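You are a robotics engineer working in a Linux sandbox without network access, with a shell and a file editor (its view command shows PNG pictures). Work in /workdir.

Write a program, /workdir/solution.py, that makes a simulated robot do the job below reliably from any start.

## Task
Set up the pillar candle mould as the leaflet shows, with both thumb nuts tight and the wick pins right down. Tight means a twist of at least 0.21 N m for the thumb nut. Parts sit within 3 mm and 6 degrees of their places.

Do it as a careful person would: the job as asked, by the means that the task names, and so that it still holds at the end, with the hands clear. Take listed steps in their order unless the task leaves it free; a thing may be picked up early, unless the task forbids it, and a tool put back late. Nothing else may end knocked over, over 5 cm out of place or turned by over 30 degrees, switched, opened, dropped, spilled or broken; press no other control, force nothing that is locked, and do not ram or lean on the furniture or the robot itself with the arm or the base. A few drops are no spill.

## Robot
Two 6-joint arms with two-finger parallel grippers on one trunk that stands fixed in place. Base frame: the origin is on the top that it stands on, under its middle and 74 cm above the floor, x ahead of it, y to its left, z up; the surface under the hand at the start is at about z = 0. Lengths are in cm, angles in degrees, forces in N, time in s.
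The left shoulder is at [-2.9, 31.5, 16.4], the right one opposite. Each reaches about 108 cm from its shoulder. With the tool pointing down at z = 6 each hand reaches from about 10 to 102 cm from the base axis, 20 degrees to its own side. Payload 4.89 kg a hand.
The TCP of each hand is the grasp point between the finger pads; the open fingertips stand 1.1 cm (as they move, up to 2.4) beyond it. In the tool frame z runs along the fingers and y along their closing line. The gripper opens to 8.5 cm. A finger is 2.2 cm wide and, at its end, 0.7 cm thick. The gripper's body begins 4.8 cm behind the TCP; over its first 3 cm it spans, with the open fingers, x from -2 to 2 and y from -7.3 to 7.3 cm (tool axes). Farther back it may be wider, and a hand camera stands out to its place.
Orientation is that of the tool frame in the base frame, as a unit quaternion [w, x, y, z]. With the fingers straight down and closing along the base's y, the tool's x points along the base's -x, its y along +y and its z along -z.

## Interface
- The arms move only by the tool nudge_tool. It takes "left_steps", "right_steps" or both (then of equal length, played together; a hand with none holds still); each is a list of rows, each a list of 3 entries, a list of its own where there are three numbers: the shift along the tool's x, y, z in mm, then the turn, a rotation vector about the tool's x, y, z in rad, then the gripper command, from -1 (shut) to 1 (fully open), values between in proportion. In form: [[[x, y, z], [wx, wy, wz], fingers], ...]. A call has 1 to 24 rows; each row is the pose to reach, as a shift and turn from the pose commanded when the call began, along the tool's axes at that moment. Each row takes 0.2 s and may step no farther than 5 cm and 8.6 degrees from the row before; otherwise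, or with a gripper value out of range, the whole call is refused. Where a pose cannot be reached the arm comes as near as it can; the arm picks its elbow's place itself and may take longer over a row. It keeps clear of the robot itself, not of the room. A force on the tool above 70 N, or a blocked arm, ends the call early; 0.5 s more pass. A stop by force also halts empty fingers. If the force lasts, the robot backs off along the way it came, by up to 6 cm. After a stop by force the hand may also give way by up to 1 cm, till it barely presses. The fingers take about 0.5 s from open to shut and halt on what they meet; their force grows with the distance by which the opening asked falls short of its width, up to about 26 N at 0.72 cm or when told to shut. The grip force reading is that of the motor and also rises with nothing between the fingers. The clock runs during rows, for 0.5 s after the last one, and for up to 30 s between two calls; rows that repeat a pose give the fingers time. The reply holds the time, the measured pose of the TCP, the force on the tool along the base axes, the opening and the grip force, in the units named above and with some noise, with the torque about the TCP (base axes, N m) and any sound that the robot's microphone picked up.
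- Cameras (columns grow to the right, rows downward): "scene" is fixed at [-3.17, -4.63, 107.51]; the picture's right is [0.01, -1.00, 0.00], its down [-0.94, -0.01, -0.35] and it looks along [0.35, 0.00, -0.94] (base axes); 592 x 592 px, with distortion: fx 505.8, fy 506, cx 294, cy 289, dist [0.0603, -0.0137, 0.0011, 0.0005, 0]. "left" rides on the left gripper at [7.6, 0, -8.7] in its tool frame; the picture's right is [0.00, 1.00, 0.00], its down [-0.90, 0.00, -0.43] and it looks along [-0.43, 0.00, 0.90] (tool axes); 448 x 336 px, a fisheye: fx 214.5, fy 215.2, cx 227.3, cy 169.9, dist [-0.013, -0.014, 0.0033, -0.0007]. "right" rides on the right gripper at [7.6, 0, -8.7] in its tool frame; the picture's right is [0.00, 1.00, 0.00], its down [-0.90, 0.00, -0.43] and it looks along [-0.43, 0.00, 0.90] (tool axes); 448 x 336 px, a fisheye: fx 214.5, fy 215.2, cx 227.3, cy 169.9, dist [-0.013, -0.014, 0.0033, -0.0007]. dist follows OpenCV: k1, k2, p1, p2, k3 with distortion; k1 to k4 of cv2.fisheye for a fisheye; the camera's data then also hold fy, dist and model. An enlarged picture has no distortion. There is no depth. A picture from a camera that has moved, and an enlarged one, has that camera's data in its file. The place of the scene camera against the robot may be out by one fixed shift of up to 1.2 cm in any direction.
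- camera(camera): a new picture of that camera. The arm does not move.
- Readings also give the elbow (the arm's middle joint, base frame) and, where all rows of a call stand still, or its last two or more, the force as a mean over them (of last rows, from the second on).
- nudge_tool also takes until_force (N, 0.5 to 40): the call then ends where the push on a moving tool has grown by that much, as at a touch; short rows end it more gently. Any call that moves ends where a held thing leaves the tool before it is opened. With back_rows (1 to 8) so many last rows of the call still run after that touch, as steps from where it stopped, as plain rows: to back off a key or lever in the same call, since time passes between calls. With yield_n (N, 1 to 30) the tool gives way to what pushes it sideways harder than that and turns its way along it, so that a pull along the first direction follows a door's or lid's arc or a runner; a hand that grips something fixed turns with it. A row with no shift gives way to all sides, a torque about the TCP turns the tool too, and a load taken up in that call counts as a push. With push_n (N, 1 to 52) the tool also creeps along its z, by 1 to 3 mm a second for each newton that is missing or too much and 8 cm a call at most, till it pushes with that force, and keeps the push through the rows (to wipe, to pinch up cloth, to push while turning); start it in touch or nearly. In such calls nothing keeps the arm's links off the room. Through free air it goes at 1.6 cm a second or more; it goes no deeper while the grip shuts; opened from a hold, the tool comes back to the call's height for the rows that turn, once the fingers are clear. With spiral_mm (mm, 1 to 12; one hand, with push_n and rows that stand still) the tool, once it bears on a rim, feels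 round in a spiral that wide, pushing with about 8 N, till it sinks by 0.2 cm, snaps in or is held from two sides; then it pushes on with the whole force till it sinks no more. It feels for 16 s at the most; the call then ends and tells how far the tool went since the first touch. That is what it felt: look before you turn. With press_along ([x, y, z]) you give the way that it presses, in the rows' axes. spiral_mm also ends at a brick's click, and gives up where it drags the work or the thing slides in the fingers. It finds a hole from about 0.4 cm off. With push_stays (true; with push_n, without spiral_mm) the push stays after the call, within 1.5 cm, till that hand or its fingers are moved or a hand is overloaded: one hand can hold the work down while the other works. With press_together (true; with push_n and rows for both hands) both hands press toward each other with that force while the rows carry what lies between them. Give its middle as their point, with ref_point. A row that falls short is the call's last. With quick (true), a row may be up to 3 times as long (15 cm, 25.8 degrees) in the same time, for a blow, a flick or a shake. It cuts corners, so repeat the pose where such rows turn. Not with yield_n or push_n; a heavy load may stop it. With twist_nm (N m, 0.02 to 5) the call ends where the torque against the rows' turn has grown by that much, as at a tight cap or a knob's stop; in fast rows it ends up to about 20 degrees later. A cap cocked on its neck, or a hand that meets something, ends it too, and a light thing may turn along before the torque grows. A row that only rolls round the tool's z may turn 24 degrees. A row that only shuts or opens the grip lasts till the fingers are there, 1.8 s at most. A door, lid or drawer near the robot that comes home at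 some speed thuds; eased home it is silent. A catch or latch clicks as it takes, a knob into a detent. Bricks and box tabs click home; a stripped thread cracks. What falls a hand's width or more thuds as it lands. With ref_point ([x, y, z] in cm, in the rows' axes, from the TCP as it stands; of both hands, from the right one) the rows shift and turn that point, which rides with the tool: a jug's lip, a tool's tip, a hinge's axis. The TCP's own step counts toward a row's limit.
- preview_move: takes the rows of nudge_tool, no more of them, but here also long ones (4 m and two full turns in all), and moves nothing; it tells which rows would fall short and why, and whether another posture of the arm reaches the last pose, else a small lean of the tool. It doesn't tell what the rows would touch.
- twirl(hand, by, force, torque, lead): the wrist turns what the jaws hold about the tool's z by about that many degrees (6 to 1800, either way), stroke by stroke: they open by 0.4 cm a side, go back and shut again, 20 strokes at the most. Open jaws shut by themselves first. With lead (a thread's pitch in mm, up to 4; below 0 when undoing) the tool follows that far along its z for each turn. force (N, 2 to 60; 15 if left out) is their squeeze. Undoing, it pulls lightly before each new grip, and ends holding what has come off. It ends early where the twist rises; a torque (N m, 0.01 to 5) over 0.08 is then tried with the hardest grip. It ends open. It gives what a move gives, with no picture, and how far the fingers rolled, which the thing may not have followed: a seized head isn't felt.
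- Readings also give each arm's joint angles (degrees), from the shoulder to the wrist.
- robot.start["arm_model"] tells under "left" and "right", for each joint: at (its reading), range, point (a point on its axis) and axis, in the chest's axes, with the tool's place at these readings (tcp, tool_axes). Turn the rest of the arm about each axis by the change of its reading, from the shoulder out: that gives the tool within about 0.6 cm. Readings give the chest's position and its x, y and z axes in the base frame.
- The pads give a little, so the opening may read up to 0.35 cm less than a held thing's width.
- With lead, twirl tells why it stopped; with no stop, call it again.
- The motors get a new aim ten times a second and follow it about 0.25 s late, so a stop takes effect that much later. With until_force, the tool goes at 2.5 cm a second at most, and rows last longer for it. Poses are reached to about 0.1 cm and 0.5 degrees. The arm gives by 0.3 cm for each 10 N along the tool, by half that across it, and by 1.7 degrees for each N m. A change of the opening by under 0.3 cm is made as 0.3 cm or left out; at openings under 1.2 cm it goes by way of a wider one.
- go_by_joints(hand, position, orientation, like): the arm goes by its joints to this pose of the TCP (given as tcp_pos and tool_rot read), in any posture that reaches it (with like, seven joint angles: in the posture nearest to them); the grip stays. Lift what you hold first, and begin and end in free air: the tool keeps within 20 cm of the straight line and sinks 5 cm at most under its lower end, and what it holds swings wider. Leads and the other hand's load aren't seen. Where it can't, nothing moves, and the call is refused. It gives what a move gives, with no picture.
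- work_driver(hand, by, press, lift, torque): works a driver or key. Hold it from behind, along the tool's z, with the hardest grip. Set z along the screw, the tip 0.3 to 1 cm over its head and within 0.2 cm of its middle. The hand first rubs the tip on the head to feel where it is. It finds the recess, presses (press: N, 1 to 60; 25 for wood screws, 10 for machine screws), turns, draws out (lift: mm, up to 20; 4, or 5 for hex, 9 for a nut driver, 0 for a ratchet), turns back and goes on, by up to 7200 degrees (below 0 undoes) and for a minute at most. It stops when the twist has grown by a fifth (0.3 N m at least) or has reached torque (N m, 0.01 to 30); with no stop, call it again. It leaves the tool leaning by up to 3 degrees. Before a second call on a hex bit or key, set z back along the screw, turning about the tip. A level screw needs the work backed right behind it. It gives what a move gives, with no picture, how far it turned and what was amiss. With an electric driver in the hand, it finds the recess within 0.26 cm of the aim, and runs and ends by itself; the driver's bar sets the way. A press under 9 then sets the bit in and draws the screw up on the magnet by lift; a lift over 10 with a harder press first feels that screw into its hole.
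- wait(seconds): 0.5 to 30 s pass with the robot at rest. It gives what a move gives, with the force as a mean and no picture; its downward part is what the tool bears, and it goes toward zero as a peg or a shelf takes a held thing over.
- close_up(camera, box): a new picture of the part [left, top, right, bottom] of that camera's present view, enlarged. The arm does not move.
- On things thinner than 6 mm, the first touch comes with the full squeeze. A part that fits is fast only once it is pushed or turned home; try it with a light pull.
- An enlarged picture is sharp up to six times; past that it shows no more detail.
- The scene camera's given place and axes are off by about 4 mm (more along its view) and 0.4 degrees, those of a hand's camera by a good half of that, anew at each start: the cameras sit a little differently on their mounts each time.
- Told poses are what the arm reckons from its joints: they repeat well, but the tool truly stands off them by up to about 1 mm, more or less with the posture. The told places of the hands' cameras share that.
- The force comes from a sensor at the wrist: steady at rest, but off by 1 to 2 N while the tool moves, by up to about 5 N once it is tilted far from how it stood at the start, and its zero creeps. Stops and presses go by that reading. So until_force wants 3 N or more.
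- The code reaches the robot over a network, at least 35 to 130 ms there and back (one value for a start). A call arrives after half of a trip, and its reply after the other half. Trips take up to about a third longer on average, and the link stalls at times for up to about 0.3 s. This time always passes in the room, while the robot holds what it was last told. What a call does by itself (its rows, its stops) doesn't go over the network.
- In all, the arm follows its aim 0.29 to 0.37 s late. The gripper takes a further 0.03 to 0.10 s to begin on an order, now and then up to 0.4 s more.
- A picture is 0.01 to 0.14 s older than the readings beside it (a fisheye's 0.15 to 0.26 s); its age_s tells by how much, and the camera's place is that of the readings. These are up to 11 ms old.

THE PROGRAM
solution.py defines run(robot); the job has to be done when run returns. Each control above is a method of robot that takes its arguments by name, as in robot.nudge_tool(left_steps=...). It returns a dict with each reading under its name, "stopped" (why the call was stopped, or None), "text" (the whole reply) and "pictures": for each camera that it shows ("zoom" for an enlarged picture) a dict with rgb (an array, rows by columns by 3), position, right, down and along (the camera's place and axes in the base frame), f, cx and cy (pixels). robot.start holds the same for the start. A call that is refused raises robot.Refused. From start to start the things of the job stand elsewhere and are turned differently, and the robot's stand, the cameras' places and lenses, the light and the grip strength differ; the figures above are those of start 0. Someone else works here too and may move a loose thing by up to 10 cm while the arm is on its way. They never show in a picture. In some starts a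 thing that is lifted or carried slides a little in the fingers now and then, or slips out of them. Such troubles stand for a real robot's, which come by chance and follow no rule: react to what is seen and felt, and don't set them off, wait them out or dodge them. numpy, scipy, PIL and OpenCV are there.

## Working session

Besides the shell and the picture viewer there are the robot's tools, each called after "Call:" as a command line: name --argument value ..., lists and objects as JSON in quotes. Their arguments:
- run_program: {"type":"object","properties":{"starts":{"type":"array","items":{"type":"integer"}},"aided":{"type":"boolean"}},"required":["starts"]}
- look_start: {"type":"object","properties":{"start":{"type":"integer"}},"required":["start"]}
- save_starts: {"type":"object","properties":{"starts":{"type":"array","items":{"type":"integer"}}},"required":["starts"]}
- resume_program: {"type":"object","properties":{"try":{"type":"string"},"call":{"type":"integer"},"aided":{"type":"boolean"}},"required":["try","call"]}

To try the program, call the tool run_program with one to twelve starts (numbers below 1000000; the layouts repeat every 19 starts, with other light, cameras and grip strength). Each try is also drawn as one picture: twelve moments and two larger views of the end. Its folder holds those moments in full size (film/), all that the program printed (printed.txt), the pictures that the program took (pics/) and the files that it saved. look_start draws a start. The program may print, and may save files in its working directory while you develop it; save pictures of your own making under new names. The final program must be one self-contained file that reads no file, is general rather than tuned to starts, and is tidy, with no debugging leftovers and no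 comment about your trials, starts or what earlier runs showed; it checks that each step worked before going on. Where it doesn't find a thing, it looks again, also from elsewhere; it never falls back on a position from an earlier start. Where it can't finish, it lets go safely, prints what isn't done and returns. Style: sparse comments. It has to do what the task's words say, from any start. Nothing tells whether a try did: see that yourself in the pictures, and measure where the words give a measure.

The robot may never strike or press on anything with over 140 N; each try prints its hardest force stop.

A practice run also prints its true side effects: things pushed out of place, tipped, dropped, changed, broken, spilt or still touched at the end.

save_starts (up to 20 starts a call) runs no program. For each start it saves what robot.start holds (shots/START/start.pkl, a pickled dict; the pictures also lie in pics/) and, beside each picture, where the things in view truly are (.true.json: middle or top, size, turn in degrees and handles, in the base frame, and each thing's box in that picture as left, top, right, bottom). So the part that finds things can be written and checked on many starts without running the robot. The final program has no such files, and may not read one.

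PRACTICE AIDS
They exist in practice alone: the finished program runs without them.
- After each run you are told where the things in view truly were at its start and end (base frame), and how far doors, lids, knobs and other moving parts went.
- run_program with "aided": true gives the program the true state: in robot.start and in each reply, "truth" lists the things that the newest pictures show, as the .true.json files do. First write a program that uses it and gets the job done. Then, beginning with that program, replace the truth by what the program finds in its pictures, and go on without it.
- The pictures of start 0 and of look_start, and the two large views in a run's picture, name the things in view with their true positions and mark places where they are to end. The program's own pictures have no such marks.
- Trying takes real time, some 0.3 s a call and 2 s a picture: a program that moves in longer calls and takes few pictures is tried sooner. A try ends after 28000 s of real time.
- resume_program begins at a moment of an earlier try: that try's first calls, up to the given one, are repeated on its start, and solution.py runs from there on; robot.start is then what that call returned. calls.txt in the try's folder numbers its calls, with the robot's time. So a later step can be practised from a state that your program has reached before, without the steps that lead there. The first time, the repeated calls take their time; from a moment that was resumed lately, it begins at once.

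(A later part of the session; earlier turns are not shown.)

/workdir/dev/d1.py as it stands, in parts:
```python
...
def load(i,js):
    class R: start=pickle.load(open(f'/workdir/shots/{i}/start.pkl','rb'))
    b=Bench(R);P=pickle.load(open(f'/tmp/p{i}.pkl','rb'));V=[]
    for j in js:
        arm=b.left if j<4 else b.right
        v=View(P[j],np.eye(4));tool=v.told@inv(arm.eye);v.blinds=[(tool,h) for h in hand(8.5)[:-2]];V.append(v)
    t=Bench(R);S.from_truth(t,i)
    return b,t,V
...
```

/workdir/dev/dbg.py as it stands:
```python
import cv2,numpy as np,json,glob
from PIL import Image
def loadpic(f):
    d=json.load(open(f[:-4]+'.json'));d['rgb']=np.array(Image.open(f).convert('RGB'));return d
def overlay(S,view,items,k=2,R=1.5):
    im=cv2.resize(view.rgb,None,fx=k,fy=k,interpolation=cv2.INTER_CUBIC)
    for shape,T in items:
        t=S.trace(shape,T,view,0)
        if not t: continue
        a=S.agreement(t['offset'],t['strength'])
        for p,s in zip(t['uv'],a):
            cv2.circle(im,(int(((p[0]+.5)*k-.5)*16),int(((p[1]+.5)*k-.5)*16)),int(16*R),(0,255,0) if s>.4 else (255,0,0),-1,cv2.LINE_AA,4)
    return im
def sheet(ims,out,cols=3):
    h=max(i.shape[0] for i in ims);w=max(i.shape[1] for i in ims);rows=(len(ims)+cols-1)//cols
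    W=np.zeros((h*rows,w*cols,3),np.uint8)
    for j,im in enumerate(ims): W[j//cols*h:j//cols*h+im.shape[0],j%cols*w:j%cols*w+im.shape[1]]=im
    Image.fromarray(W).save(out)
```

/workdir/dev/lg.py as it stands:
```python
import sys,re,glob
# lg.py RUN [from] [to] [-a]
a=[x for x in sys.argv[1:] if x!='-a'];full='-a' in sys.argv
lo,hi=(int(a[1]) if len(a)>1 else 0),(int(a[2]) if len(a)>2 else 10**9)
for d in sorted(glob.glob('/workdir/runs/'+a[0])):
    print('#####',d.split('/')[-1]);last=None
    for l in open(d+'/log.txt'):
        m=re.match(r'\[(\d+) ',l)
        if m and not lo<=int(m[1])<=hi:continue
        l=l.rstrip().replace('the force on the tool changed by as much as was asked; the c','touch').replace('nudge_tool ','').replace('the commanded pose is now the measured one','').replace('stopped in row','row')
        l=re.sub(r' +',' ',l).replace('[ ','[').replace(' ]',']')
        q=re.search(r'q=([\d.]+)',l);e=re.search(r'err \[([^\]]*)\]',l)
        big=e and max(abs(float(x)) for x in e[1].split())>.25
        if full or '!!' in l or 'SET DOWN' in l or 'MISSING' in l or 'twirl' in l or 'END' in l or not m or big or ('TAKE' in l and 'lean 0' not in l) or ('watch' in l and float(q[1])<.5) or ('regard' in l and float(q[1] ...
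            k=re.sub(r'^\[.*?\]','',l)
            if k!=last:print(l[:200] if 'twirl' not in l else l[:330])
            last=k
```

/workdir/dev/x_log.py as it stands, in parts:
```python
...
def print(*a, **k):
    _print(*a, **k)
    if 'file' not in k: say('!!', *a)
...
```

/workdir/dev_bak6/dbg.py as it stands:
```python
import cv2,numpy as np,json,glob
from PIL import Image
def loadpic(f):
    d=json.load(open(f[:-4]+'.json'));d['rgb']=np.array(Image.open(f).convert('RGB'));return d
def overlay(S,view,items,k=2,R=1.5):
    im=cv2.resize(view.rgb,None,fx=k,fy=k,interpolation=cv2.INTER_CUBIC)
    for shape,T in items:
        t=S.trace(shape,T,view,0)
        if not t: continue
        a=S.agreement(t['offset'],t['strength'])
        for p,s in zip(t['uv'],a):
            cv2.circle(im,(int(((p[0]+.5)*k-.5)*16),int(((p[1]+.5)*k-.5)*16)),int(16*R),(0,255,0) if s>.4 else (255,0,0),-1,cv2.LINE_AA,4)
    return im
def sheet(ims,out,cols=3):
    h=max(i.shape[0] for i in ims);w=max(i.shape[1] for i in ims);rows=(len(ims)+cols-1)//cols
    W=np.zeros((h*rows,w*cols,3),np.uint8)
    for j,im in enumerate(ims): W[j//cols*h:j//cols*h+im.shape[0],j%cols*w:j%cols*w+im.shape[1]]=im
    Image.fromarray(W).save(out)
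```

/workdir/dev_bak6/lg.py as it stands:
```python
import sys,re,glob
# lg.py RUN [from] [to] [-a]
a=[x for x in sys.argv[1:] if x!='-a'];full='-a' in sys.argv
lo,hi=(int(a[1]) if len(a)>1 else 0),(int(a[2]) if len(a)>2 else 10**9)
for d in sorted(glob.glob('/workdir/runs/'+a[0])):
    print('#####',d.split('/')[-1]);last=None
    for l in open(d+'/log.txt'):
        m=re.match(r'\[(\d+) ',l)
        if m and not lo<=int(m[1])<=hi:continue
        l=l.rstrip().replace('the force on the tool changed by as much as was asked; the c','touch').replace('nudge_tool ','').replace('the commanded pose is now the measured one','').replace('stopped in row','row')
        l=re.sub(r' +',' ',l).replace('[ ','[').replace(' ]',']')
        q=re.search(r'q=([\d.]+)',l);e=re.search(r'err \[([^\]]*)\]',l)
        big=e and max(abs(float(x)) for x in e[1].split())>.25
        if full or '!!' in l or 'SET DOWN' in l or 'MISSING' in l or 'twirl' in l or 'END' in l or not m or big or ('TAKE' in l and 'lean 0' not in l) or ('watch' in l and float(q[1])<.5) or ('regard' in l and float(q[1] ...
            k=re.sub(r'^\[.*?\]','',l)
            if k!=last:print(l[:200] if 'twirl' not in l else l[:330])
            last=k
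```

Call:
run_program --starts '[73,74,75,82,83,88,84,87]' --aided true

```text
start 73: the program ran to its end; ended at 1636 s after 1621 calls; force stops 0; side effects: none; picture: runs/018_start73/film.png
truly, at the start (base frame, cm): mould base middle [25.2, 1.9, 6.2], turned 3.0 degrees; round seal middle [16.3, 31.6, 2.1], turned 56.0 degrees; round mould tube middle [15.4, 53.1, 2.5], turned 20.0 degrees; wick pin middle [26.7, -29.9, 7.2], turned -90.0 degrees; hexagonal seal middle [38.8, 22.4, 1.9], turned 42.0 degrees; hexagonal mould tube middle [30.2, 47.4, 5.7], turned -2.0 degrees; wick pin middle [32.7, -29.9, 7.2], turned -90.0 degrees; square seal middle [39.8, 29.5, 2.3], turned -90.0 degrees; square mould tube middle [27.9, 26.0, 5.7], turned 95.0 degrees; wick pin middle [38.7, -29.9, 7.2], turned -90.0 degrees; clamp bar middle [30.8, -14.5, 3.0], turned 0.0 degrees; thumb nut middle [22.1, -26.3, 2.2], turned 69.0 degrees; thumb nut middle [33.8, -22.5, 2.2], turned 90.0 degrees; napkin middle [30.8, -46.8, 1.6], its own corners [[28.5, -51.1, 0.1], [23.0, -45.7, 0.4], [26.8, -35.6, 2.8], [40.5, -53.1, 0.1]], 34% lying open; mould leaflet middle [57.9, 4.6, 13.3], turned -88.0 degrees; clamp board middle [30.8, -22.5, 2.5], turned -90.0 degrees
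truly, at the end (base frame, cm): mould base middle [25.3, 1.9, 6.2], turned 3.0 degrees; round seal middle [18.7, 1.5, 2.1], turned 78.0 degrees; round mould tube middle [18.7, 1.5, 6.0], turned 160.0 degrees; wick pin middle [26.7, -29.9, 7.2], turned -90.0 degrees; hexagonal seal middle [25.3, 1.8, 2.1], turned 3.0 degrees; hexagonal mould tube middle [25.3, 1.8, 6.0], turned -57.0 degrees; wick pin middle [32.7, -29.9, 7.2], turned -90.0 degrees; square seal middle [31.8, 2.2, 2.1], turned 3.0 degrees; square mould tube middle [31.8, 2.2, 6.0], turned 93.0 degrees; wick pin middle [38.7, -29.9, 7.2], turned -90.0 degrees; clamp bar middle [25.3, 1.9, 10.6], turned 3.0 degrees; thumb nut middle [38.1, 18.1, 0.8], turned -15.0 degrees; thumb nut middle [33.8, -22.5, 2.2], turned 90.0 degrees; napkin middle [30.8, -46.8, 1.6], its own corners [[28.5, -51.1, 0.1], [23.0, -45.7, 0.4], [26.8, -35.6, 2.8], [40.5, -53.1, 0.1]], 34% lying open; purple t-shirt middle [59.4, 47.5, 3.9], its own corners (two of the hem, then the upper outer ends) [[51.4, 48.0, 0.6], [59.0, 49.8, 0.5], [61.1, 37.7, 0.5], [53.4, 54.8, 0.7]], the middle of its top edge [68.6, 42.3, 0.5], 17% lying open; laundry basket middle [58.6, 46.5, 4.5], turned -90.0 degrees
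placing the round seal: the round seal is not in the hand
placing the hexagonal seal: the hexagonal seal is not in the hand
placing the square seal: the square seal is not in the hand
placing the thumb nut: the thumb nut is not in the hand
placing the thumb nut: the thumb nut didn't go in
placing the thumb nut: the thumb nut didn't go in
placing the thumb nut: the thumb nut didn't go in
placing the thumb nut: the thumb nut didn't go in
Not done: placing the thumb nut, setting the round tube's wick pin, setting the hexagonal tube's wick pin, setting the square tube's wick pin.

start 74: the program ran to its end; ended at 903 s after 1073 calls; force stops 0; side effects: none; picture: runs/018_start74/film.png
truly, at the start (base frame, cm): mould base middle [29.2, -3.6, 6.2], turned -170.0 degrees; round seal middle [22.8, 18.5, 2.3], turned 146.0 degrees; round mould tube middle [29.1, 31.3, 5.7], turned -3.0 degrees; wick pin middle [31.7, -44.9, 7.2], turned -90.0 degrees; hexagonal seal middle [46.5, 9.4, 2.3], turned 12.0 degrees; hexagonal mould tube middle [47.3, 23.3, 5.7], turned -136.0 degrees; wick pin middle [37.7, -44.9, 7.2], turned -90.0 degrees; square seal middle [43.1, 33.2, 2.1], turned 46.0 degrees; square mould tube middle [34.2, 13.0, 5.7], turned 149.0 degrees; wick pin middle [43.7, -44.9, 7.2], turned -90.0 degrees; clamp bar middle [35.8, -29.5, 3.0], turned 0.0 degrees; thumb nut middle [28.8, -37.5, 2.2], turned 90.0 degrees; thumb nut middle [38.8, -37.5, 2.2], turned 90.0 degrees; mould leaflet middle [62.3, -7.0, 13.3], turned -89.0 degrees; napkin middle [35.9, -61.8, 1.6], its own corners [[33.5, -66.1, 0.1], [28.0, -60.7, 0.4], [31.8, -50.6, 2.8], [45.5, -68.1, 0.1]], 34% lying open; tube board middle [35.8, 20.5, 0.7], turned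 -90.0 degrees
truly, at the end (base frame, cm): mould base middle [29.2, -3.6, 6.2], turned -170.0 degrees; round seal middle [35.7, -2.4, 2.1], turned 136.0 degrees; round mould tube middle [35.7, -2.4, 6.0], turned -42.0 degrees; wick pin middle [29.1, -3.7, 7.1], turned -3.0 degrees; hexagonal seal middle [29.2, -3.7, 2.1], turned 10.0 degrees; hexagonal mould tube middle [29.2, -3.7, 6.0], turned -170.0 degrees; wick pin middle [22.6, -4.9, 7.1], turned -8.0 degrees; square seal middle [22.7, -4.8, 2.1], turned 100.0 degrees; square mould tube middle [22.7, -4.8, 6.0], turned -170.0 degrees; wick pin middle [35.6, -2.5, 7.1], turned -84.0 degrees; clamp bar middle [29.1, -3.7, 10.6], turned 10.0 degrees; thumb nut middle [17.7, -5.7, 12.4], turned 86.0 degrees; thumb nut middle [40.6, -1.6, 12.4], turned 175.0 degrees; clamp board middle [35.8, -37.5, 2.5], turned -90.0 degrees; purple t-shirt middle [64.5, 32.5, 3.9], its own corners (two of the hem, then the upper outer ends) [[56.4, 33.0, 0.6], [64.0, 34.8, 0.5], [66.1, 22.7, 0.5], [58.4, 39.8, 0.7]], the middle of its top edge [73.6, 27.3, 0.5], 17% lying open; laundry basket middle [63.6, 31.5, 4.5], turned -90.0 degrees
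placing the square seal: the square seal is not in the hand
setting the round tube's wick pin: the wick pin is not in the hand
setting the round tube's wick pin: the wick pin didn't go in
setting the round tube's wick pin: the wick pin didn't go in
setting the round tube's wick pin: the wick pin didn't go in
setting the round tube's wick pin: the wick pin isn't seated
The mould is set up.

start 75: the program ran to its end; ended at 1202 s after 1278 calls; force stops 0; side effects: none; picture: runs/018_start75/film.png
truly, at the start (base frame, cm): mould base middle [34.3, 4.1, 6.2], turned -176.0 degrees; round seal middle [17.9, 25.3, 0.9], turned -83.0 degrees; round mould tube middle [27.3, 34.0, 5.7], turned -175.0 degrees; wick pin middle [30.7, -37.7, 7.2], turned -80.0 degrees; hexagonal seal middle [31.1, 15.3, 2.3], turned -29.0 degrees; hexagonal mould tube middle [39.5, 24.6, 5.7], turned -161.0 degrees; wick pin middle [36.6, -36.6, 7.2], turned -80.0 degrees; square seal middle [39.5, 16.0, 2.3], turned -155.0 degrees; square mould tube middle [44.7, 37.4, 5.7], turned -67.0 degrees; wick pin middle [42.5, -35.5, 7.2], turned -80.0 degrees; clamp bar middle [32.0, -21.7, 3.0], turned 10.0 degrees; thumb nut middle [26.5, -30.8, 2.2], turned 100.0 degrees; thumb nut middle [36.4, -29.0, 2.2], turned 100.0 degrees; mould leaflet middle [62.9, -1.2, 13.3], turned -91.0 degrees; napkin middle [35.9, -56.8, 1.6], its own corners [[33.5, -61.1, 0.1], [28.0, -55.7, 0.4], [31.9, -45.3, 2.9], [45.5, -63.1, 0.1]], 34% lying open; clamp board middle [33.4, -29.6, 2.5], turned -80.0 degrees
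truly, at the end (base frame, cm): mould base middle [34.3, 4.1, 6.2], turned -176.0 degrees; round seal middle [26.2, 18.7, 2.3], turned -146.0 degrees; round mould tube middle [36.0, 42.0, 4.3], turned -178.0 degrees; wick pin middle [30.7, -37.7, 7.2], turned -80.0 degrees; hexagonal seal middle [31.1, 15.3, 2.3], turned -29.0 degrees; hexagonal mould tube middle [39.5, 24.6, 5.7], turned -161.0 degrees; wick pin middle [36.6, -36.6, 7.2], turned -80.0 degrees; square seal middle [39.5, 16.0, 2.3], turned -155.0 degrees; square mould tube middle [44.7, 37.4, 5.7], turned -67.0 degrees; wick pin middle [42.5, -35.5, 7.2], turned -80.0 degrees; clamp bar middle [32.0, -21.7, 3.0], turned 10.0 degrees; thumb nut middle [26.5, -30.8, 2.2], turned 100.0 degrees; thumb nut middle [36.4, -29.0, 2.2], turned 100.0 degrees; clamp board middle [33.4, -29.6, 2.5], turned -80.0 degrees; purple t-shirt middle [64.5, 37.5, 3.9], its own corners (two of the hem, then the upper outer ends) [[56.4, 38.0, 0.6], [64.0, 39.8, 0.5], [66.1, 27.7, 0.5], [58.4, 44.8, 0.7]], the middle of its top edge [73.6, 32.3, 0.5], 17% lying open; napkin middle [35.9, -56.8, 1.6], its own corners [[33.5, -61.1, 0.1], [28.0, -55.7, 0.4], [31.9, -45.3, 2.9], [45.5, -63.1, 0.1]], 34% lying open
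placing the round seal: the round seal is not in the hand
placing the round seal: the hands can't get at the round seal
placing the round seal: the hands can't get at the round seal
placing the round seal: the hands can't get at the round seal
placing the round seal: the hands can't get at the round seal
placing the round seal: the hands can't get at the round seal
placing the round seal: the hands can't get at the round seal
placing the round seal: the hands can't get at the round seal
placing the round seal: the hands can't get at the round seal
placing the round seal: the hands can't get at the round seal
placing the round seal: the hands can't get at the round seal
placing the round seal: the hands can't get at the round seal
placing the round seal: the hands can't get at the round seal
placing the round seal: the hands can't get at the round seal
placing the round seal: the hands can't get at the round seal
placing the round seal: the hands can't get at the round seal
placing the round seal: the hands can't get at the round seal
placing the round seal: the hands can't get at the round seal
placing the round seal: the hands can't get at the round seal
placing the round seal: the hands can't get at the round seal
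placing the round seal: the hands can't get at the round seal
placing the round seal: the hands can't get at the round seal
placing the round seal: the hands can't get at the round seal
Not done: placing the round seal, placing the hexagonal seal, placing the square seal, placing the round tube, placing the hexagonal tube, placing the square tube, placing the clamp bar, placing the thumb nut, setting the round tube's wick pin, setting the hexagonal tube's wick pin, setting the square tube's wick pin.

start 82: the program ran to its end; ended at 1316 s after 1358 calls; force stops 0; side effects: none; picture: runs/018_start82/film.png
truly, at the start (base frame, cm): mould base middle [34.5, 16.6, 6.2], turned -13.0 degrees; round seal middle [17.5, 34.2, 0.9], turned 145.0 degrees; round mould tube middle [18.1, 46.1, 4.3], turned 12.0 degrees; wick pin middle [30.5, -22.3, 7.2], turned -84.0 degrees; hexagonal seal middle [32.5, 53.8, 1.8], turned -2.0 degrees; hexagonal mould tube middle [36.6, 43.6, 5.7], turned 8.0 degrees; wick pin middle [36.4, -21.7, 7.2], turned -84.0 degrees; square seal middle [32.0, 30.1, 2.3], turned -120.0 degrees; square mould tube middle [46.9, 28.8, 5.7], turned -176.0 degrees; wick pin middle [42.4, -21.0, 7.2], turned -84.0 degrees; clamp bar middle [32.8, -6.5, 3.0], turned 6.0 degrees; thumb nut middle [26.8, -15.3, 2.2], turned 96.0 degrees; thumb nut middle [36.7, -14.1, 2.2], turned 96.0 degrees; mould leaflet middle [62.3, 9.1, 13.3], turned -90.0 degrees; napkin middle [35.8, -41.8, 1.6], its own corners [[33.4, -46.1, 0.1], [28.0, -40.8, 0.4], [31.9, -30.3, 2.9], [45.5, -48.1, 0.1]], 34% lying open; clamp board middle [33.7, -14.5, 2.5], turned -84.0 degrees
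truly, at the end (base frame, cm): mould base middle [34.5, 16.6, 6.2], turned -13.0 degrees; round seal middle [28.1, 18.1, 2.1], turned 162.0 degrees; round mould tube middle [28.1, 18.0, 6.0], turned 41.0 degrees; wick pin middle [34.5, 16.7, 7.1], turned -70.0 degrees; hexagonal seal middle [34.5, 16.6, 2.1], turned -73.0 degrees; hexagonal mould tube middle [34.5, 16.6, 6.0], turned -13.0 degrees; wick pin middle [40.9, 15.3, 7.1], turned -12.0 degrees; square seal middle [40.9, 15.2, 2.1], turned -103.0 degrees; square mould tube middle [40.9, 15.2, 6.0], turned 167.0 degrees; wick pin middle [28.0, 18.1, 7.1], turned 8.0 degrees; clamp bar middle [34.5, 16.7, 10.6], turned -13.0 degrees; thumb nut middle [23.2, 19.2, 12.4], turned 153.0 degrees; thumb nut middle [45.8, 14.1, 12.4], turned -28.0 degrees; napkin middle [35.8, -41.8, 1.6], its own corners [[33.4, -46.1, 0.1], [28.0, -40.8, 0.4], [31.9, -30.3, 2.9], [45.5, -48.1, 0.1]], 34% lying open; clamp board middle [33.6, -14.5, 2.5], turned -84.0 degrees; tube board middle [35.8, 40.5, 0.7], turned -90.0 degrees
placing the square seal: the square seal is not in the hand
placing the clamp bar: the clamp bar is not in the hand
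placing the thumb nut: the thumb nut is not in the hand
placing the thumb nut: no room round the thumb nut
placing the thumb nut: the hands can't get at the thumb nut
placing the thumb nut: no room round the thumb nut
setting the round tube's wick pin: the wick pin is not in the hand
setting the round tube's wick pin: the wick pin isn't seated
setting the square tube's wick pin: the wick pin isn't seated
The mould is set up.

start 83: the program ran to its end; ended at 1077 s after 1091 calls; force stops 0; side effects: none; picture: runs/018_start83/film.png
truly, at the start (base frame, cm): mould base middle [25.1, -0.9, 6.2], turned 151.0 degrees; round seal middle [20.3, 34.0, 2.3], turned 48.0 degrees; round mould tube middle [23.5, 48.5, 2.5], turned -179.0 degrees; wick pin middle [26.7, -34.9, 7.2], turned -90.0 degrees; hexagonal seal middle [29.1, 26.7, 2.3], turned 14.0 degrees; hexagonal mould tube middle [29.0, 34.6, 5.7], turned -4.0 degrees; wick pin middle [32.7, -34.9, 7.2], turned -90.0 degrees; square seal middle [42.9, 34.4, 2.3], turned -173.0 degrees; square mould tube middle [31.2, 11.5, 2.2], turned -167.0 degrees; wick pin middle [38.7, -34.9, 7.2], turned -90.0 degrees; clamp bar middle [30.8, -19.5, 3.0], turned 0.0 degrees; thumb nut middle [23.8, -27.5, 2.2], turned 90.0 degrees; thumb nut middle [33.8, -27.5, 2.2], turned 90.0 degrees; napkin middle [30.8, -51.8, 1.6], its own corners [[28.5, -56.1, 0.1], [23.0, -50.7, 0.4], [26.8, -40.6, 2.8], [40.5, -58.1, 0.1]], 34% lying open; purple t-shirt middle [59.4, 42.5, 3.9], its own corners (two of the hem, then the upper outer ends) [[51.4, 43.0, 0.6], [59.0, 44.8, 0.5], [61.1, 32.7, 0.5], [53.4, 49.8, 0.7]], the middle of its top edge [68.6, 37.3, 0.5], 17% lying open; clamp board middle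 [30.8, -27.5, 2.5], turned -90.0 degrees
truly, at the end (base frame, cm): 
placing the round seal: the round seal is not in the hand
Not done: placing the round seal, placing the hexagonal seal, placing the square seal, placing the round tube, placing the hexagonal tube, placing the square tube, placing the clamp bar, placing the thumb nut, setting the round tube's wick pin, setting the hexagonal tube's wick pin, setting the square tube's wick pin.

start 88: the program ran to its end; ended at 546 s after 542 calls; force stops 0; side effects: none; picture: runs/018_start88/film.png
truly, at the start (base frame, cm): mould base middle [35.4, 1.5, 6.2], turned 154.0 degrees; round seal middle [17.4, 27.4, 0.9], turned -37.0 degrees; round mould tube middle [23.3, 39.4, 5.7], turned 173.0 degrees; wick pin middle [31.3, -32.8, 7.2], turned -87.0 degrees; hexagonal seal middle [38.3, 21.8, 2.3], turned 77.0 degrees; hexagonal mould tube middle [34.6, 35.6, 5.7], turned -123.0 degrees; wick pin middle [37.3, -32.5, 7.2], turned -87.0 degrees; square seal middle [46.1, 28.6, 2.3], turned 26.0 degrees; square mould tube middle [47.5, 49.1, 2.2], turned 113.0 degrees; wick pin middle [43.3, -32.1, 7.2], turned -87.0 degrees; clamp bar middle [34.5, -17.2, 3.0], turned 3.0 degrees; thumb nut middle [28.0, -25.6, 2.2], turned 93.0 degrees; thumb nut middle [37.9, -25.0, 2.2], turned 93.0 degrees; mould leaflet middle [62.0, 4.2, 13.3], turned -90.0 degrees; clamp board middle [35.0, -25.2, 2.5], turned -87.0 degrees; napkin middle [35.8, -51.8, 1.6], its own corners [[33.5, -56.1, 0.1], [28.0, -50.7, 0.4], [31.9, -40.3, 2.9], [45.5, -58.1, 0.1]], 34% lying open
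truly, at the end (base frame, cm): mould base middle [35.4, 1.5, 6.2], turned 154.0 degrees; round seal middle [41.3, -1.4, 2.1], turned -152.0 degrees; round mould tube middle [41.3, -1.4, 6.0], turned 118.0 degrees; wick pin middle [31.3, -32.8, 7.2], turned -87.0 degrees; hexagonal seal middle [35.5, 1.5, 2.1], turned 34.0 degrees; hexagonal mould tube middle [35.4, 1.5, 6.0], turned -146.0 degrees; wick pin middle [37.3, -32.5, 7.2], turned -87.0 degrees; square seal middle [29.5, 4.4, 2.1], turned -26.0 degrees; square mould tube middle [43.2, 52.9, 2.2], turned 73.0 degrees; wick pin middle [43.3, -32.1, 7.2], turned -87.0 degrees; clamp bar middle [34.5, -17.2, 3.0], turned 3.0 degrees; thumb nut middle [28.0, -25.6, 2.2], turned 93.0 degrees; thumb nut middle [37.9, -25.0, 2.2], turned 93.0 degrees; purple t-shirt middle [64.4, 42.5, 3.9], its own corners (two of the hem, then the upper outer ends) [[56.4, 43.0, 0.6], [64.0, 44.8, 0.5], [66.1, 32.7, 0.5], [58.4, 49.8, 0.7]], the middle of its top edge [73.6, 37.3, 0.5], 17% lying open; tube board middle [35.8, 30.5, 0.7], turned -90.0 degrees; laundry basket middle [63.6, 41.5, 4.5], turned -90.0 degrees
o free way for the right arm
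placing the square tube: no free way for the right arm
placing the square tube: no free way for the right arm
placing the square tube: no free way for the right arm
placing the square tube: no free way for the right arm
placing the square tube: no free way for the right arm
placing the square tube: no free way for the right arm
placing the square tube: no free way for the right arm
placing the square tube: no free way for the right arm
placing the square tube: no free way for the right arm
placing the square tube: no free way for the right arm
placing the square tube: no free way for the right arm
placing the square tube: no free way for the right arm
placing the square tube: no free way for the right arm
placing the square tube: no free way for the right arm
placing the square tube: no free way for the right arm
placing the square tube: no free way for the right arm
placing the square tube: no free way for the right arm
placing the square tube: no free way for the right arm
placing the square tube: no free way for the right arm
placing the square tube: no free way for the right arm
placing the square tube: no free way for the right arm
placing the square tube: no free way for the right arm
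drawing back: no free way for the right arm
drawing back: no free way for the right arm
drawing back: no free way for the right arm
drawing back: no free way for the right arm
drawing back: no free way for the right arm
drawing back: no free way for the right arm
drawing back: no free way for the right arm
drawing back: no free way for the right arm
drawing back: no free way for the right arm
drawing back: no free way for the right arm
drawing back: no free way for the right arm
drawing back: no free way for the right arm
drawing back: no free way for the right arm
drawing back: no free way for the right arm
drawing back: no free way for the right arm
drawing back: no free way for the right arm
drawing back: no free way for the right arm
drawing back: no free way for the right arm
drawing back: no free way for the right arm
drawing back: no free way for the right arm
drawing back: no free way for the right arm
drawing back: no free way for the right arm
drawing back: no free way for the right arm
drawing back: no free way for the right arm
Not done: placing the square tube, placing the clamp bar, placing the thumb nut, setting the round tube's wick pin, setting the hexagonal tube's wick pin, setting the square tube's wick pin, drawing back.

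start 84: the program ran to its end; ended at 2253 s after 1640 calls; force stops 0; side effects: none; picture: runs/018_start84/film.png
truly, at the start (base frame, cm): mould base middle [26.1, -7.4, 6.2], turned 165.0 degrees; round seal middle [27.3, 11.9, 2.3], turned -149.0 degrees; round mould tube middle [13.6, 26.6, 4.3], turned 29.0 degrees; wick pin middle [26.7, -44.9, 7.2], turned -90.0 degrees; hexagonal seal middle [24.5, 33.5, 1.9], turned 167.0 degrees; hexagonal mould tube middle [29.5, 23.5, 5.7], turned -24.0 degrees; wick pin middle [32.7, -44.9, 7.2], turned -90.0 degrees; square seal middle [38.1, 9.7, 2.3], turned -112.0 degrees; square mould tube middle [35.8, 31.9, 5.7], turned -33.0 degrees; wick pin middle [38.7, -44.9, 7.2], turned -90.0 degrees; clamp bar middle [30.8, -29.5, 3.0], turned 0.0 degrees; thumb nut middle [23.8, -37.5, 2.2], turned 90.0 degrees; thumb nut middle [33.8, -37.5, 2.2], turned 90.0 degrees; napkin middle [30.9, -61.8, 1.6], its own corners [[28.5, -66.1, 0.1], [23.0, -60.7, 0.4], [26.8, -50.6, 2.8], [40.5, -68.1, 0.1]], 34% lying open; mould leaflet middle [57.5, -7.9, 13.3], turned -90.0 degrees; clamp board middle [30.8, -37.5, 2.5], turned -90.0 degrees
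truly, at the end (base frame, cm): mould base middle [26.1, -7.4, 6.2], turned 165.0 degrees; round seal middle [32.5, -9.0, 2.1], turned -174.0 degrees; round mould tube middle [32.5, -9.0, 6.0], turned -58.0 degrees; wick pin middle [26.7, -44.9, 7.2], turned -90.0 degrees; hexagonal seal middle [26.1, -7.4, 2.1], turned 166.0 degrees; hexagonal mould tube middle [26.1, -7.4, 6.0], turned -74.0 degrees; wick pin middle [32.7, -44.9, 7.2], turned -90.0 degrees; square seal middle [19.8, -5.7, 2.1], turned -105.0 degrees; square mould tube middle [19.8, -5.7, 6.0], turned -15.0 degrees; wick pin middle [38.7, -44.9, 7.2], turned -90.0 degrees; clamp bar middle [26.1, -7.5, 10.6], turned -15.0 degrees; thumb nut middle [23.8, -37.5, 2.2], turned 90.0 degrees; thumb nut middle [21.8, -18.2, 0.8], turned -95.0 degrees; clamp board middle [30.8, -37.5, 2.5], turned -90.0 degrees; purple t-shirt middle [59.5, 32.5, 3.9], its own corners (two of the hem, then the upper outer ends) [[51.4, 33.0, 0.6], [59.0, 34.8, 0.5], [61.1, 22.7, 0.5], [53.4, 39.8, 0.7]], the middle of its top edge [68.6, 27.3, 0.5], 17% lying open; laundry basket middle [58.6, 31.5, 4.5], turned -90.0 degrees
placing the clamp bar: the clamp bar is not in the hand
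placing the thumb nut: the thumb nut is not in the hand
placing the thumb nut: the hands can't get at the thumb nut
Not done: placing the thumb nut, setting the round tube's wick pin, setting the hexagonal tube's wick pin, setting the square tube's wick pin.

start 87: the program ran to its end; ended at 1217 s after 1333 calls; force stops 0; side effects: none; picture: runs/018_start87/film.png
truly, at the start (base frame, cm): mould base middle [32.2, -2.3, 6.2], turned -96.0 degrees; round seal middle [22.1, 18.8, 2.3], turned -84.0 degrees; round mould tube middle [18.1, 30.7, 4.3], turned 15.0 degrees; wick pin middle [31.7, -39.9, 7.2], turned -90.0 degrees; hexagonal seal middle [34.7, 17.4, 2.3], turned -62.0 degrees; hexagonal mould tube middle [36.2, 25.4, 5.7], turned 63.0 degrees; wick pin middle [37.7, -39.9, 7.2], turned -90.0 degrees; square seal middle [42.0, 12.7, 2.0], turned 83.0 degrees; square mould tube middle [46.8, 26.9, 5.7], turned -126.0 degrees; wick pin middle [43.7, -39.9, 7.2], turned -90.0 degrees; clamp bar middle [35.8, -24.5, 3.0], turned 0.0 degrees; thumb nut middle [27.3, -33.3, 2.2], turned 123.0 degrees; thumb nut middle [38.8, -32.5, 2.2], turned 90.0 degrees; mould leaflet middle [62.0, -7.7, 13.3], turned -91.0 degrees; napkin middle [35.9, -56.8, 1.6], its own corners [[33.5, -61.1, 0.1], [28.0, -55.7, 0.4], [31.8, -45.6, 2.8], [45.5, -63.1, 0.1]], 34% lying open; clamp board middle [35.8, -32.5, 2.5], turned -90.0 degrees
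truly, at the end (base frame, cm): mould base middle [32.1, -2.3, 6.2], turned -97.0 degrees; round seal middle [32.9, 4.2, 2.1], turned -110.0 degrees; round mould tube middle [33.0, 4.2, 6.0], turned -67.0 degrees; wick pin middle [32.9, 4.2, 7.1], turned 69.0 degrees; hexagonal seal middle [32.2, -2.4, 2.1], turned -37.0 degrees; hexagonal mould tube middle [32.2, -2.4, 6.0], turned 23.0 degrees; wick pin middle [31.5, -8.9, 7.1], turned -39.0 degrees; square seal middle [31.4, -8.9, 2.1], turned 83.0 degrees; square mould tube middle [31.4, -8.8, 6.0], turned 173.0 degrees; wick pin middle [32.2, -2.4, 7.1], turned -31.0 degrees; clamp bar middle [32.2, -2.4, 10.6], turned 83.0 degrees; thumb nut middle [30.8, -13.9, 12.4], turned 158.0 degrees; thumb nut middle [33.5, 9.2, 12.4], turned -171.0 degrees; clamp board middle [35.8, -32.5, 2.5], turned -90.0 degrees; purple t-shirt middle [64.5, 37.5, 3.9], its own corners (two of the hem, then the upper outer ends) [[56.4, 38.0, 0.6], [64.0, 39.8, 0.5], [66.1, 27.7, 0.5], [58.4, 44.8, 0.7]], the middle of its top edge [73.6, 32.3, 0.5], 17% lying open; napkin middle [35.9, -56.8, 1.6], its own corners [[33.5, -61.1, 0.1], [28.0, -55.7, 0.4], [31.8, -45.6, 2.8], [45.5, -63.1, 0.1]], 34% lying open
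placing the clamp bar: the clamp bar is not in the hand
placing the thumb nut: the thumb nut is not in the hand
setting the round tube's wick pin: the wick pin is not in the hand
setting the round tube's wick pin: no room round the wick pin
The mould is set up.
```

```bash
cd /workdir; python3 dev/lg.py '018_start75' 100 420 | cut -c1-190 | head -50; python3 dev/lg.py '018_start83' 60 330 | cut -c1-190 | head -40
```

```text
##### 018_start75
[101 94s] identify square tube MISSING
[244 249s] SET DOWN round tube
[259 262s] TAKE left round seal (17.85,25.47,0.12) y140 t0.0 lean 10
[286 289s] !! FORCED DROP round seal (27.62,17.80,7.79) y63 t8.9
[287 290s] !! placing the round seal: the round seal is not in the hand
[333 330s] !! SHOVE right round seal False [26.17 18.83 2.15] None
[333 330s] !! SHOVE left round seal False [26.17 18.83 2.15] None
[333 330s] !! placing the round seal: the hands can't get at the round seal
[378 370s] !! SHOVE right round seal False [26.19 18.81 2.17] None
[378 370s] !! SHOVE left round seal False [26.19 18.81 2.17] None
[378 370s] !! placing the round seal: the hands can't get at the round seal
##### 018_start83
[150 173s] TAKE left round seal (20.32,33.99,1.37) y150 t0.0 lean 20
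[177 203s] !! FORCED DROP round seal (24.56,17.02,9.99) y64 t14.3
[178 205s] !! placing the round seal: the round seal is not in the hand
[223 241s] TAKE left round seal (23.25,12.65,1.60) y-179 t180.0 lean 150
[247 261s] SET DOWN round seal
[253 262s] #10 regard round seal (23.00,12.68,0.94) y-179 t175.4 q=0.60 gap 4.46 dg [0.07 -0.07 2.13 -0.42 4.53 -0.09] err [-0.17 -0.02 -2.23] tt180
[258 278s] #11 regard round seal (35.97,46.07,3.26) y180 t179.0 q=0.55 gap 4.46 dg [-0. 0.05 -0.04 -0.54 -0.8 0.26] err [-0.02 -0.02 -2.22] tt175
[265 285s] TAKE left round seal (36.38,45.95,1.65) y-60 t180.0 lean 120
[290 313s] SET DOWN round seal
[292 314s] #16 regard round seal (36.62,45.43,3.16) y-59 t168.9 q=0.78 gap 4.46 dg [0.45 0.06 1.04 0.6 10.92 -1.] err [0.32 -0.61 -1.1] tt180
[297 324s] #17 regard round seal (40.05,14.07,3.02) y-90 t174.2 q=0.80 gap 4.46 dg [-0.01 -0.04 0.24 0.17 6.05 -0.54] err [-0.05 -0.52 -1.46] tt169
[304 331s] TAKE left round seal (39.99,14.55,1.61) y-90 t180.0 lean 135
[328 351s] SET DOWN round seal
```

```bash
cd /workdir; python3 dev/lg.py '018_start83' 178 345 -a | cut -c1-190 | head -50;  python3 dev/lg.py '018_start83' 345 2000 | grep 'TAKE' | cut -c1-100 | head -30; python3 dev/lg.py '018_start75' 286 335 -a | cut -c1-190; cat dev/vs.py
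```

```text
##### 018_start83
[178 205s] !! placing the round seal: the round seal is not in the hand
[218 231s] identify round seal (23.18,12.66,1.90) y-0 t180.0 q=0.77 err [-0.02 -0.04 0.12] tt180
[218 231s] #6 identified cpu 3 []
[223 241s] TAKE left round seal (23.25,12.65,1.60) y-179 t180.0 lean 150
[227 246s] #7 watch round seal (23.11,12.69,1.61) y-179 t180.0 q=0.87 mv [0.21 0.] err [-0.09 -0.01 -0.17] tt180
[240 251s] #8 watch round seal (23.11,12.68,1.64) y-179 t180.0 q=0.87 mv [0.12 0.] err [-0.09 -0.02 -0.14] tt180
[244 257s] #9 watch round seal (23.11,12.68,1.63) y-179 t180.0 q=0.76 mv [0.13 0.02] err [-0.09 -0.02 -0.15] tt180
[247 261s] SET DOWN round seal
[253 262s] #10 regard round seal (23.00,12.68,0.94) y-179 t175.4 q=0.60 gap 4.46 dg [0.07 -0.07 2.13 -0.42 4.53 -0.09] err [-0.17 -0.02 -2.23] tt180
[258 278s] #11 regard round seal (35.97,46.07,3.26) y180 t179.0 q=0.55 gap 4.46 dg [-0. 0.05 -0.04 -0.54 -0.8 0.26] err [-0.02 -0.02 -2.22] tt175
[264 285s] #12 watch round seal (36.38,45.95,1.65) y180 t180.0 q=0.85 mv [0.4 0.] err [-0.02 -0.05 -0.13] tt180
[265 285s] TAKE left round seal (36.38,45.95,1.65) y-60 t180.0 lean 120
[270 298s] #13 watch round seal (36.40,45.83,1.71) y-60 t180.0 q=0.82 mv [0.13 0.04] err [0. -0.17 -0.07] tt180
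[283 303s] #14 watch round seal (36.45,45.84,1.73) y-60 t179.9 q=0.76 mv [0.05 0.06] err [0.05 -0.16 -0.05] tt180
[287 309s] #15 watch round seal (36.44,45.86,1.72) y-60 t180.0 q=0.81 mv [0.05 0.03] err [0.04 -0.14 -0.06] tt180
[290 313s] SET DOWN round seal
[292 314s] #16 regard round seal (36.62,45.43,3.16) y-59 t168.9 q=0.78 gap 4.46 dg [0.45 0.06 1.04 0.6 10.92 -1.] err [0.32 -0.61 -1.1] tt180
[297 324s] #17 regard round seal (40.05,14.07,3.02) y-90 t174.2 q=0.80 gap 4.46 dg [-0.01 -0.04 0.24 0.17 6.05 -0.54] err [-0.05 -0.52 -1.46] tt169
[303 331s] #18 watch round seal (39.99,14.55,1.61) y-90 t180.0 q=0.77 mv [0.57 0.03]
[304 331s] TAKE left round seal (39.99,14.55,1.61) y-90 t180.0 lean 135
[308 336s] #19 watch round seal (40.03,14.54,1.53) y-90 t180.0 q=0.76 mv [0.23 0.01]
[321 341s] #20 watch round seal (40.00,14.55,1.67) y-90 t180.0 q=0.84 mv [0.1 0.03]
[325 347s] #21 watch round seal (40.01,14.57,1.68) y-90 t180.0 q=0.84 mv [0.09 0.01]
[328 351s] SET DOWN round seal
[334 352s] #22 regard round seal (39.99,14.03,1.13) y-90 t146.9 q=0.56 gap 4.46 dg [0.49 0.02 2.02 0.11 33.1 -0.28] err [-0.01 -1.05 -1.9] tt180
[338 362s] #23 regard round seal (39.99,12.04,3.36) y-120 t179.4 q=0.55 gap 4.46 dg [-0.01 0.02 -0.05 0.07 -0.72 -0.01] err [0.1 0.15 -2.12] tt147
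[344 370s] #24 watch round seal (40.33,12.39,1.63) y-120 t180.0 q=0.85 mv [0.53 0.02]
[345 370s] TAKE left round seal (40.33,12.39,1.63) y-90 t180.0 lean 135
[345 370s] TAKE left round seal (40.33,12.39,1.63) y-90 t180.0 lean 135
[387 410s] TAKE left round seal (35.48,46.45,1.63) y-70 t180.0 lean 120
[424 447s] TAKE left round seal (35.81,46.57,1.67) y-70 t180.0 lean 120
[461 480s] TAKE left round seal (35.76,46.45,1.66) y-70 t180.0 lean 120
[498 514s] TAKE left round seal (35.68,46.60,1.67) y-70 t180.0 lean 120
[535 550s] TAKE left round seal (35.83,46.39,1.69) y-70 t180.0 lean 120
[572 583s] TAKE left round seal (35.53,46.59,1.68) y-70 t180.0 lean 120
[609 618s] TAKE left round seal (35.71,46.41,1.63) y-70 t180.0 lean 120
[646 655s] TAKE left round seal (35.72,46.54,1.65) y-70 t180.0 lean 120
[683 688s] TAKE left round seal (35.65,46.48,1.64) y-70 t180.0 lean 120
[720 720s] TAKE left round seal (35.67,46.44,1.67) y-70 t180.0 lean 120
[757 755s] TAKE left round seal (35.73,46.42,1.66) y-70 t180.0 lean 120
[794 788s] TAKE left round seal (35.68,46.44,1.67) y-70 t180.0 lean 120
[831 823s] TAKE left round seal (35.79,46.43,1.64) y-70 t180.0 lean 120
[868 860s] TAKE left round seal (35.65,46.53,1.65) y-70 t180.0 lean 120
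[905 894s] TAKE left round seal (35.79,46.38,1.68) y-70 t180.0 lean 120
[942 929s] TAKE left round seal (35.65,46.62,1.68) y-70 t180.0 lean 120
[979 966s] TAKE left round seal (35.69,46.49,1.65) y-70 t180.0 lean 120
[1016 999s] TAKE left round seal (35.67,46.58,1.69) y-70 t180.0 lean 120
[1053 1034s] TAKE left round seal (35.66,46.57,1.65) y-70 t180.0 lean 120
##### 018_start75
[286 289s] !! FORCED DROP round seal (27.62,17.80,7.79) y63 t8.9
[287 290s] !! placing the round seal: the round seal is not in the hand
[327 316s] identify round seal (26.14,18.85,1.43) y0 t0.0 q=0.70 err [-0.06 0.15 0.01] tt0
[327 316s] #16 identified cpu 1 []
[333 330s] !! SHOVE right round seal False [26.17 18.83 2.15] None
[333 330s] !! SHOVE left round seal False [26.17 18.83 2.15] None
[333 330s] !! placing the round seal: the hands can't get at the round seal
import sys,glob
sys.path.insert(0,'/workdir/dev')
from dbg import *
run=glob.glob('/workdir/runs/'+sys.argv[1])[-1];ims=[]
H=int(sys.argv[2])
for n in sys.argv[3:]:
    for f in sorted(glob.glob(f'{run}/v{int(n):03d}_*.jpg')):
        im=np.array(Image.open(f));k=H/max(im.shape[:2]);im=cv2.resize(im,None,fx=k,fy=k,interpolation=cv2.INTER_AREA);cv2.putText(im,n,(4,18),0,.6,(255,255,0),2);ims.append(im)
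sheet(ims,'/tmp/a.png',min(len(ims),max(1,1400//H)))
```

```bash
cd /workdir; python3 dev/vs.py 018_start83 450 9 10 16 17 22 23; python3 dev/lg.py '018_start83' 150 178 -a | cut -c1-170;  python3 dev/lg.py '018_start83' 387 425 -a | cut -c1-170
```

```text
##### 018_start83
[150 173s] TAKE left round seal (20.32,33.99,1.37) y150 t0.0 lean 20
[154 181s] #3 watch round seal (20.17,34.09,1.33) y150 t0.0 q=0.83 mv [0.19 0.02] err [-0.13 0.09 -0.09] tt0
[167 186s] #4 watch round seal (20.16,34.08,1.31) y150 t0.0 q=0.79 mv [0.09 0.01] err [-0.14 0.08 -0.11] tt0
[171 192s] #5 watch round seal (20.13,34.08,1.39) y150 t0.0 q=0.77 mv [0.03 0.01] err [-0.17 0.08 -0.03] tt0
[177 203s] !! FORCED DROP round seal (24.56,17.02,9.99) y64 t14.3
[178 205s] !! placing the round seal: the round seal is not in the hand
##### 018_start83
[387 410s] TAKE left round seal (35.48,46.45,1.63) y-70 t180.0 lean 120
[391 419s] #31 watch round seal (35.49,46.33,1.71) y-70 t180.0 q=0.81 mv [0.13 0.02] err [-0.01 -0.17 -0.07] tt180
[404 424s] #32 watch round seal (35.50,46.33,1.74) y-70 t180.0 q=0.75 mv [0.02 0.04] err [0. -0.17 -0.04] tt180
[408 430s] #33 watch round seal (35.54,46.23,1.58) y-70 t180.0 q=0.77 mv [0.21 0.02] err [0.04 -0.27 -0.2] tt180
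[411 434s] SET DOWN round seal
[413 435s] #34 regard round seal (35.64,45.77,2.14) y-71 t168.0 q=0.73 gap 4.49 dg [0.42 0.04 0.97 -0.5 11.52 0.97] err [0.19 -0.71 -1.12] tt179
[417 439s] #35 regard round seal (35.99,46.00,3.17) y-60 t176.1 q=0.75 gap 4.49 dg [-0.03 0.01 0.12 0.16 3.97 -0.07] err [0.22 -0.45 -1.31] tt168
[423 447s] #36 watch round seal (35.81,46.57,1.67) y-60 t180.0 q=0.81 mv [0.6 0.03] err [0.01 -0.13 -0.11] tt180
[424 447s] TAKE left round seal (35.81,46.57,1.67) y-70 t180.0 lean 120
```

View /tmp/a.png

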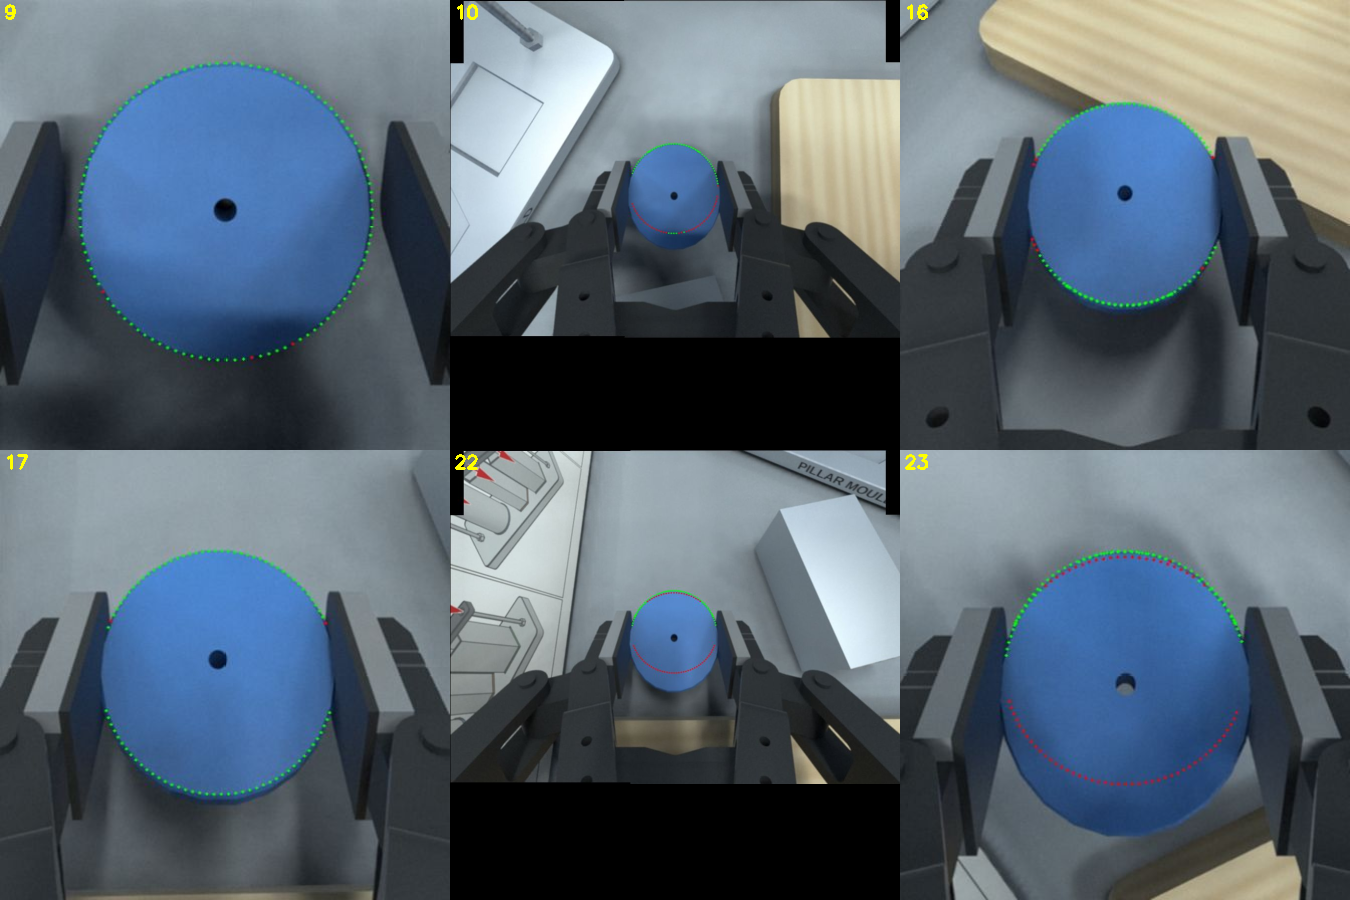

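```bash
cd /workdir; ls runs/018_start75/*.pkl; python3 dev/lg.py '018_start75' 0 245 -a | grep 'identify\|calib\|TAKE' | cut -c1-150; python3 - <<'EOF'
import pickle,glob,numpy as np
np.set_printoptions(precision=2,suppress=True)
f=sorted(glob.glob('/workdir/runs/018_start75/*.pkl'),key=lambda x:int(x.split('state')[1][:-4]))[-1]
s=pickle.load(open(f,'rb'))
for i,(T,seat,last) in enumerate(s['things']): print(i,None if T is None else (T[:3,3],T[:3,2]),last)
EOF
```

```text
runs/018_start75/state0.pkl
runs/018_start75/state101.pkl
runs/018_start75/state1278.pkl
runs/018_start75/state155.pkl
[38 16s] identify mould base (34.25,4.37,0.23) y4 t0.0 q=0.68 err [-0.05 0.27 0.23] tt0
[38 16s] identify tube board (35.84,25.72,0.58) y180 t0.0 q=0.60 err [0.04 0.22 0.58] tt0
[56 50s] calibrated left [0.2 -0.13 0.4 0.17 0.01 -0.03] (34.20,4.23,0.00) y4 t0.0 err [-0.1 0.13 0.] tt0
[56 50s] identify leaflet (62.79,-1.10,0.09) y-2 t0.0 q=0.79 err [-0.11 0.1 0.04] tt0
[56 50s] identify basket (63.45,36.77,0.10) y-0 t0.0 q=0.64
[81 68s] identify round seal (17.85,25.47,0.12) y-0 t0.0 q=0.67 err [-0.05 0.17 0.1] tt0
[81 68s] identify hexagonal seal (31.04,15.35,1.90) y31 t0.0 q=0.60 err [-0.06 0.05 0.48] tt0
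[81 68s] identify square seal (39.39,16.12,1.48) y25 t0.0 q=0.62 err [-0.11 0.12 0.06] tt0
[81 68s] identify round tube (27.25,34.13,1.47) y3 t0.0 q=0.76 err [-0.05 0.13 0.02] tt0
[81 68s] identify hexagonal tube (39.41,24.70,1.42) y19 t0.0 q=0.70 err [-0.09 0.1 -0.03] tt0
[81 68s] identify square tube (44.66,37.49,1.38) y23 t0.0 q=0.64 err [-0.04 0.09 -0.07] tt0
[101 94s] identify square tube MISSING
[119 123s] calibrated right [-0.2 0.08 -0.1 -0.04 0.04 0.05] (34.31,4.16,0.00) y4 t0.0 err [0.01 0.05 0.] tt0
[155 140s] identify clamp board (33.42,-29.53,0.05) y10 t0.0 q=0.84 err [0.02 0.07 0.] tt0
[155 140s] identify clamp bar (31.96,-21.56,2.69) y10 t6.3 q=0.78 err [-0.03 0.1 0.09] tt0
[155 140s] identify thumb nut (26.51,-30.84,1.34) y-4 t0.0 q=0.76 err [0.01 -0.04 -0.06] tt0
[155 140s] identify thumb nut (36.41,-29.01,1.34) y-4 t0.0 q=0.73 err [0.01 -0.01 -0.06] tt0
[155 140s] identify wick pin (30.64,-37.68,1.54) y-2 t0.0 q=0.67 err [-0.06 0.02 -0.06] tt1
[155 140s] identify wick pin (36.56,-36.61,1.53) y1 t0.0 q=0.65 err [-0.04 -0.01 -0.07] tt1
[155 140s] identify wick pin (42.49,-35.49,1.54) y2 t0.0 q=0.66 err [-0.01 0.01 -0.06] tt1
[155 140s] identify square tube MISSING
[191 187s] identify square tube MISSING
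[216 212s] identify square tube MISSING
[219 231s] TAKE left round tube (27.25,34.13,1.47) y63 t0.0 lean 0
0 (array([34.31,  4.16,  0.  ]), array([ 0., -0.,  1.])) None
1 None [26.18 18.81  2.17]
2 (array([31.04, 15.35,  1.9 ]), array([-0.,  0.,  1.])) None
3 (array([39.39, 16.12,  1.48]), array([ 0., -0.,  1.])) None
4 (array([36.  , 42.07, -0.13]), array([ 0., -0.,  1.])) None
5 (array([39.41, 24.7 ,  1.42]), array([0., 0., 1.])) None
6 None None
7 (array([ 31.96, -21.56,   2.69]), array([ 0.02, -0.11,  0.99])) None
8 (array([ 26.51, -30.84,   1.34]), array([0., 0., 1.])) None
9 (array([ 36.41, -29.01,   1.34]), array([-0., -0.,  1.])) None
10 (array([ 30.64, -37.68,   1.54]), array([-0.,  0.,  1.])) None
11 (array([ 36.56, -36.61,   1.53]), array([-0., -0.,  1.])) None
12 (array([ 42.49, -35.49,   1.54]), array([-0., -0.,  1.])) None
13 (array([62.79, -1.1 ,  0.09]), array([ 0., -0.,  1.])) None
14 (array([63.45, 36.77,  0.1 ]), array([0., 0., 1.])) None
15 (array([35.84, 25.72,  0.58]), array([ 0., -0.,  1.])) None
16 (array([ 33.42, -29.53,   0.05]), array([ 0., -0.,  1.])) None
```

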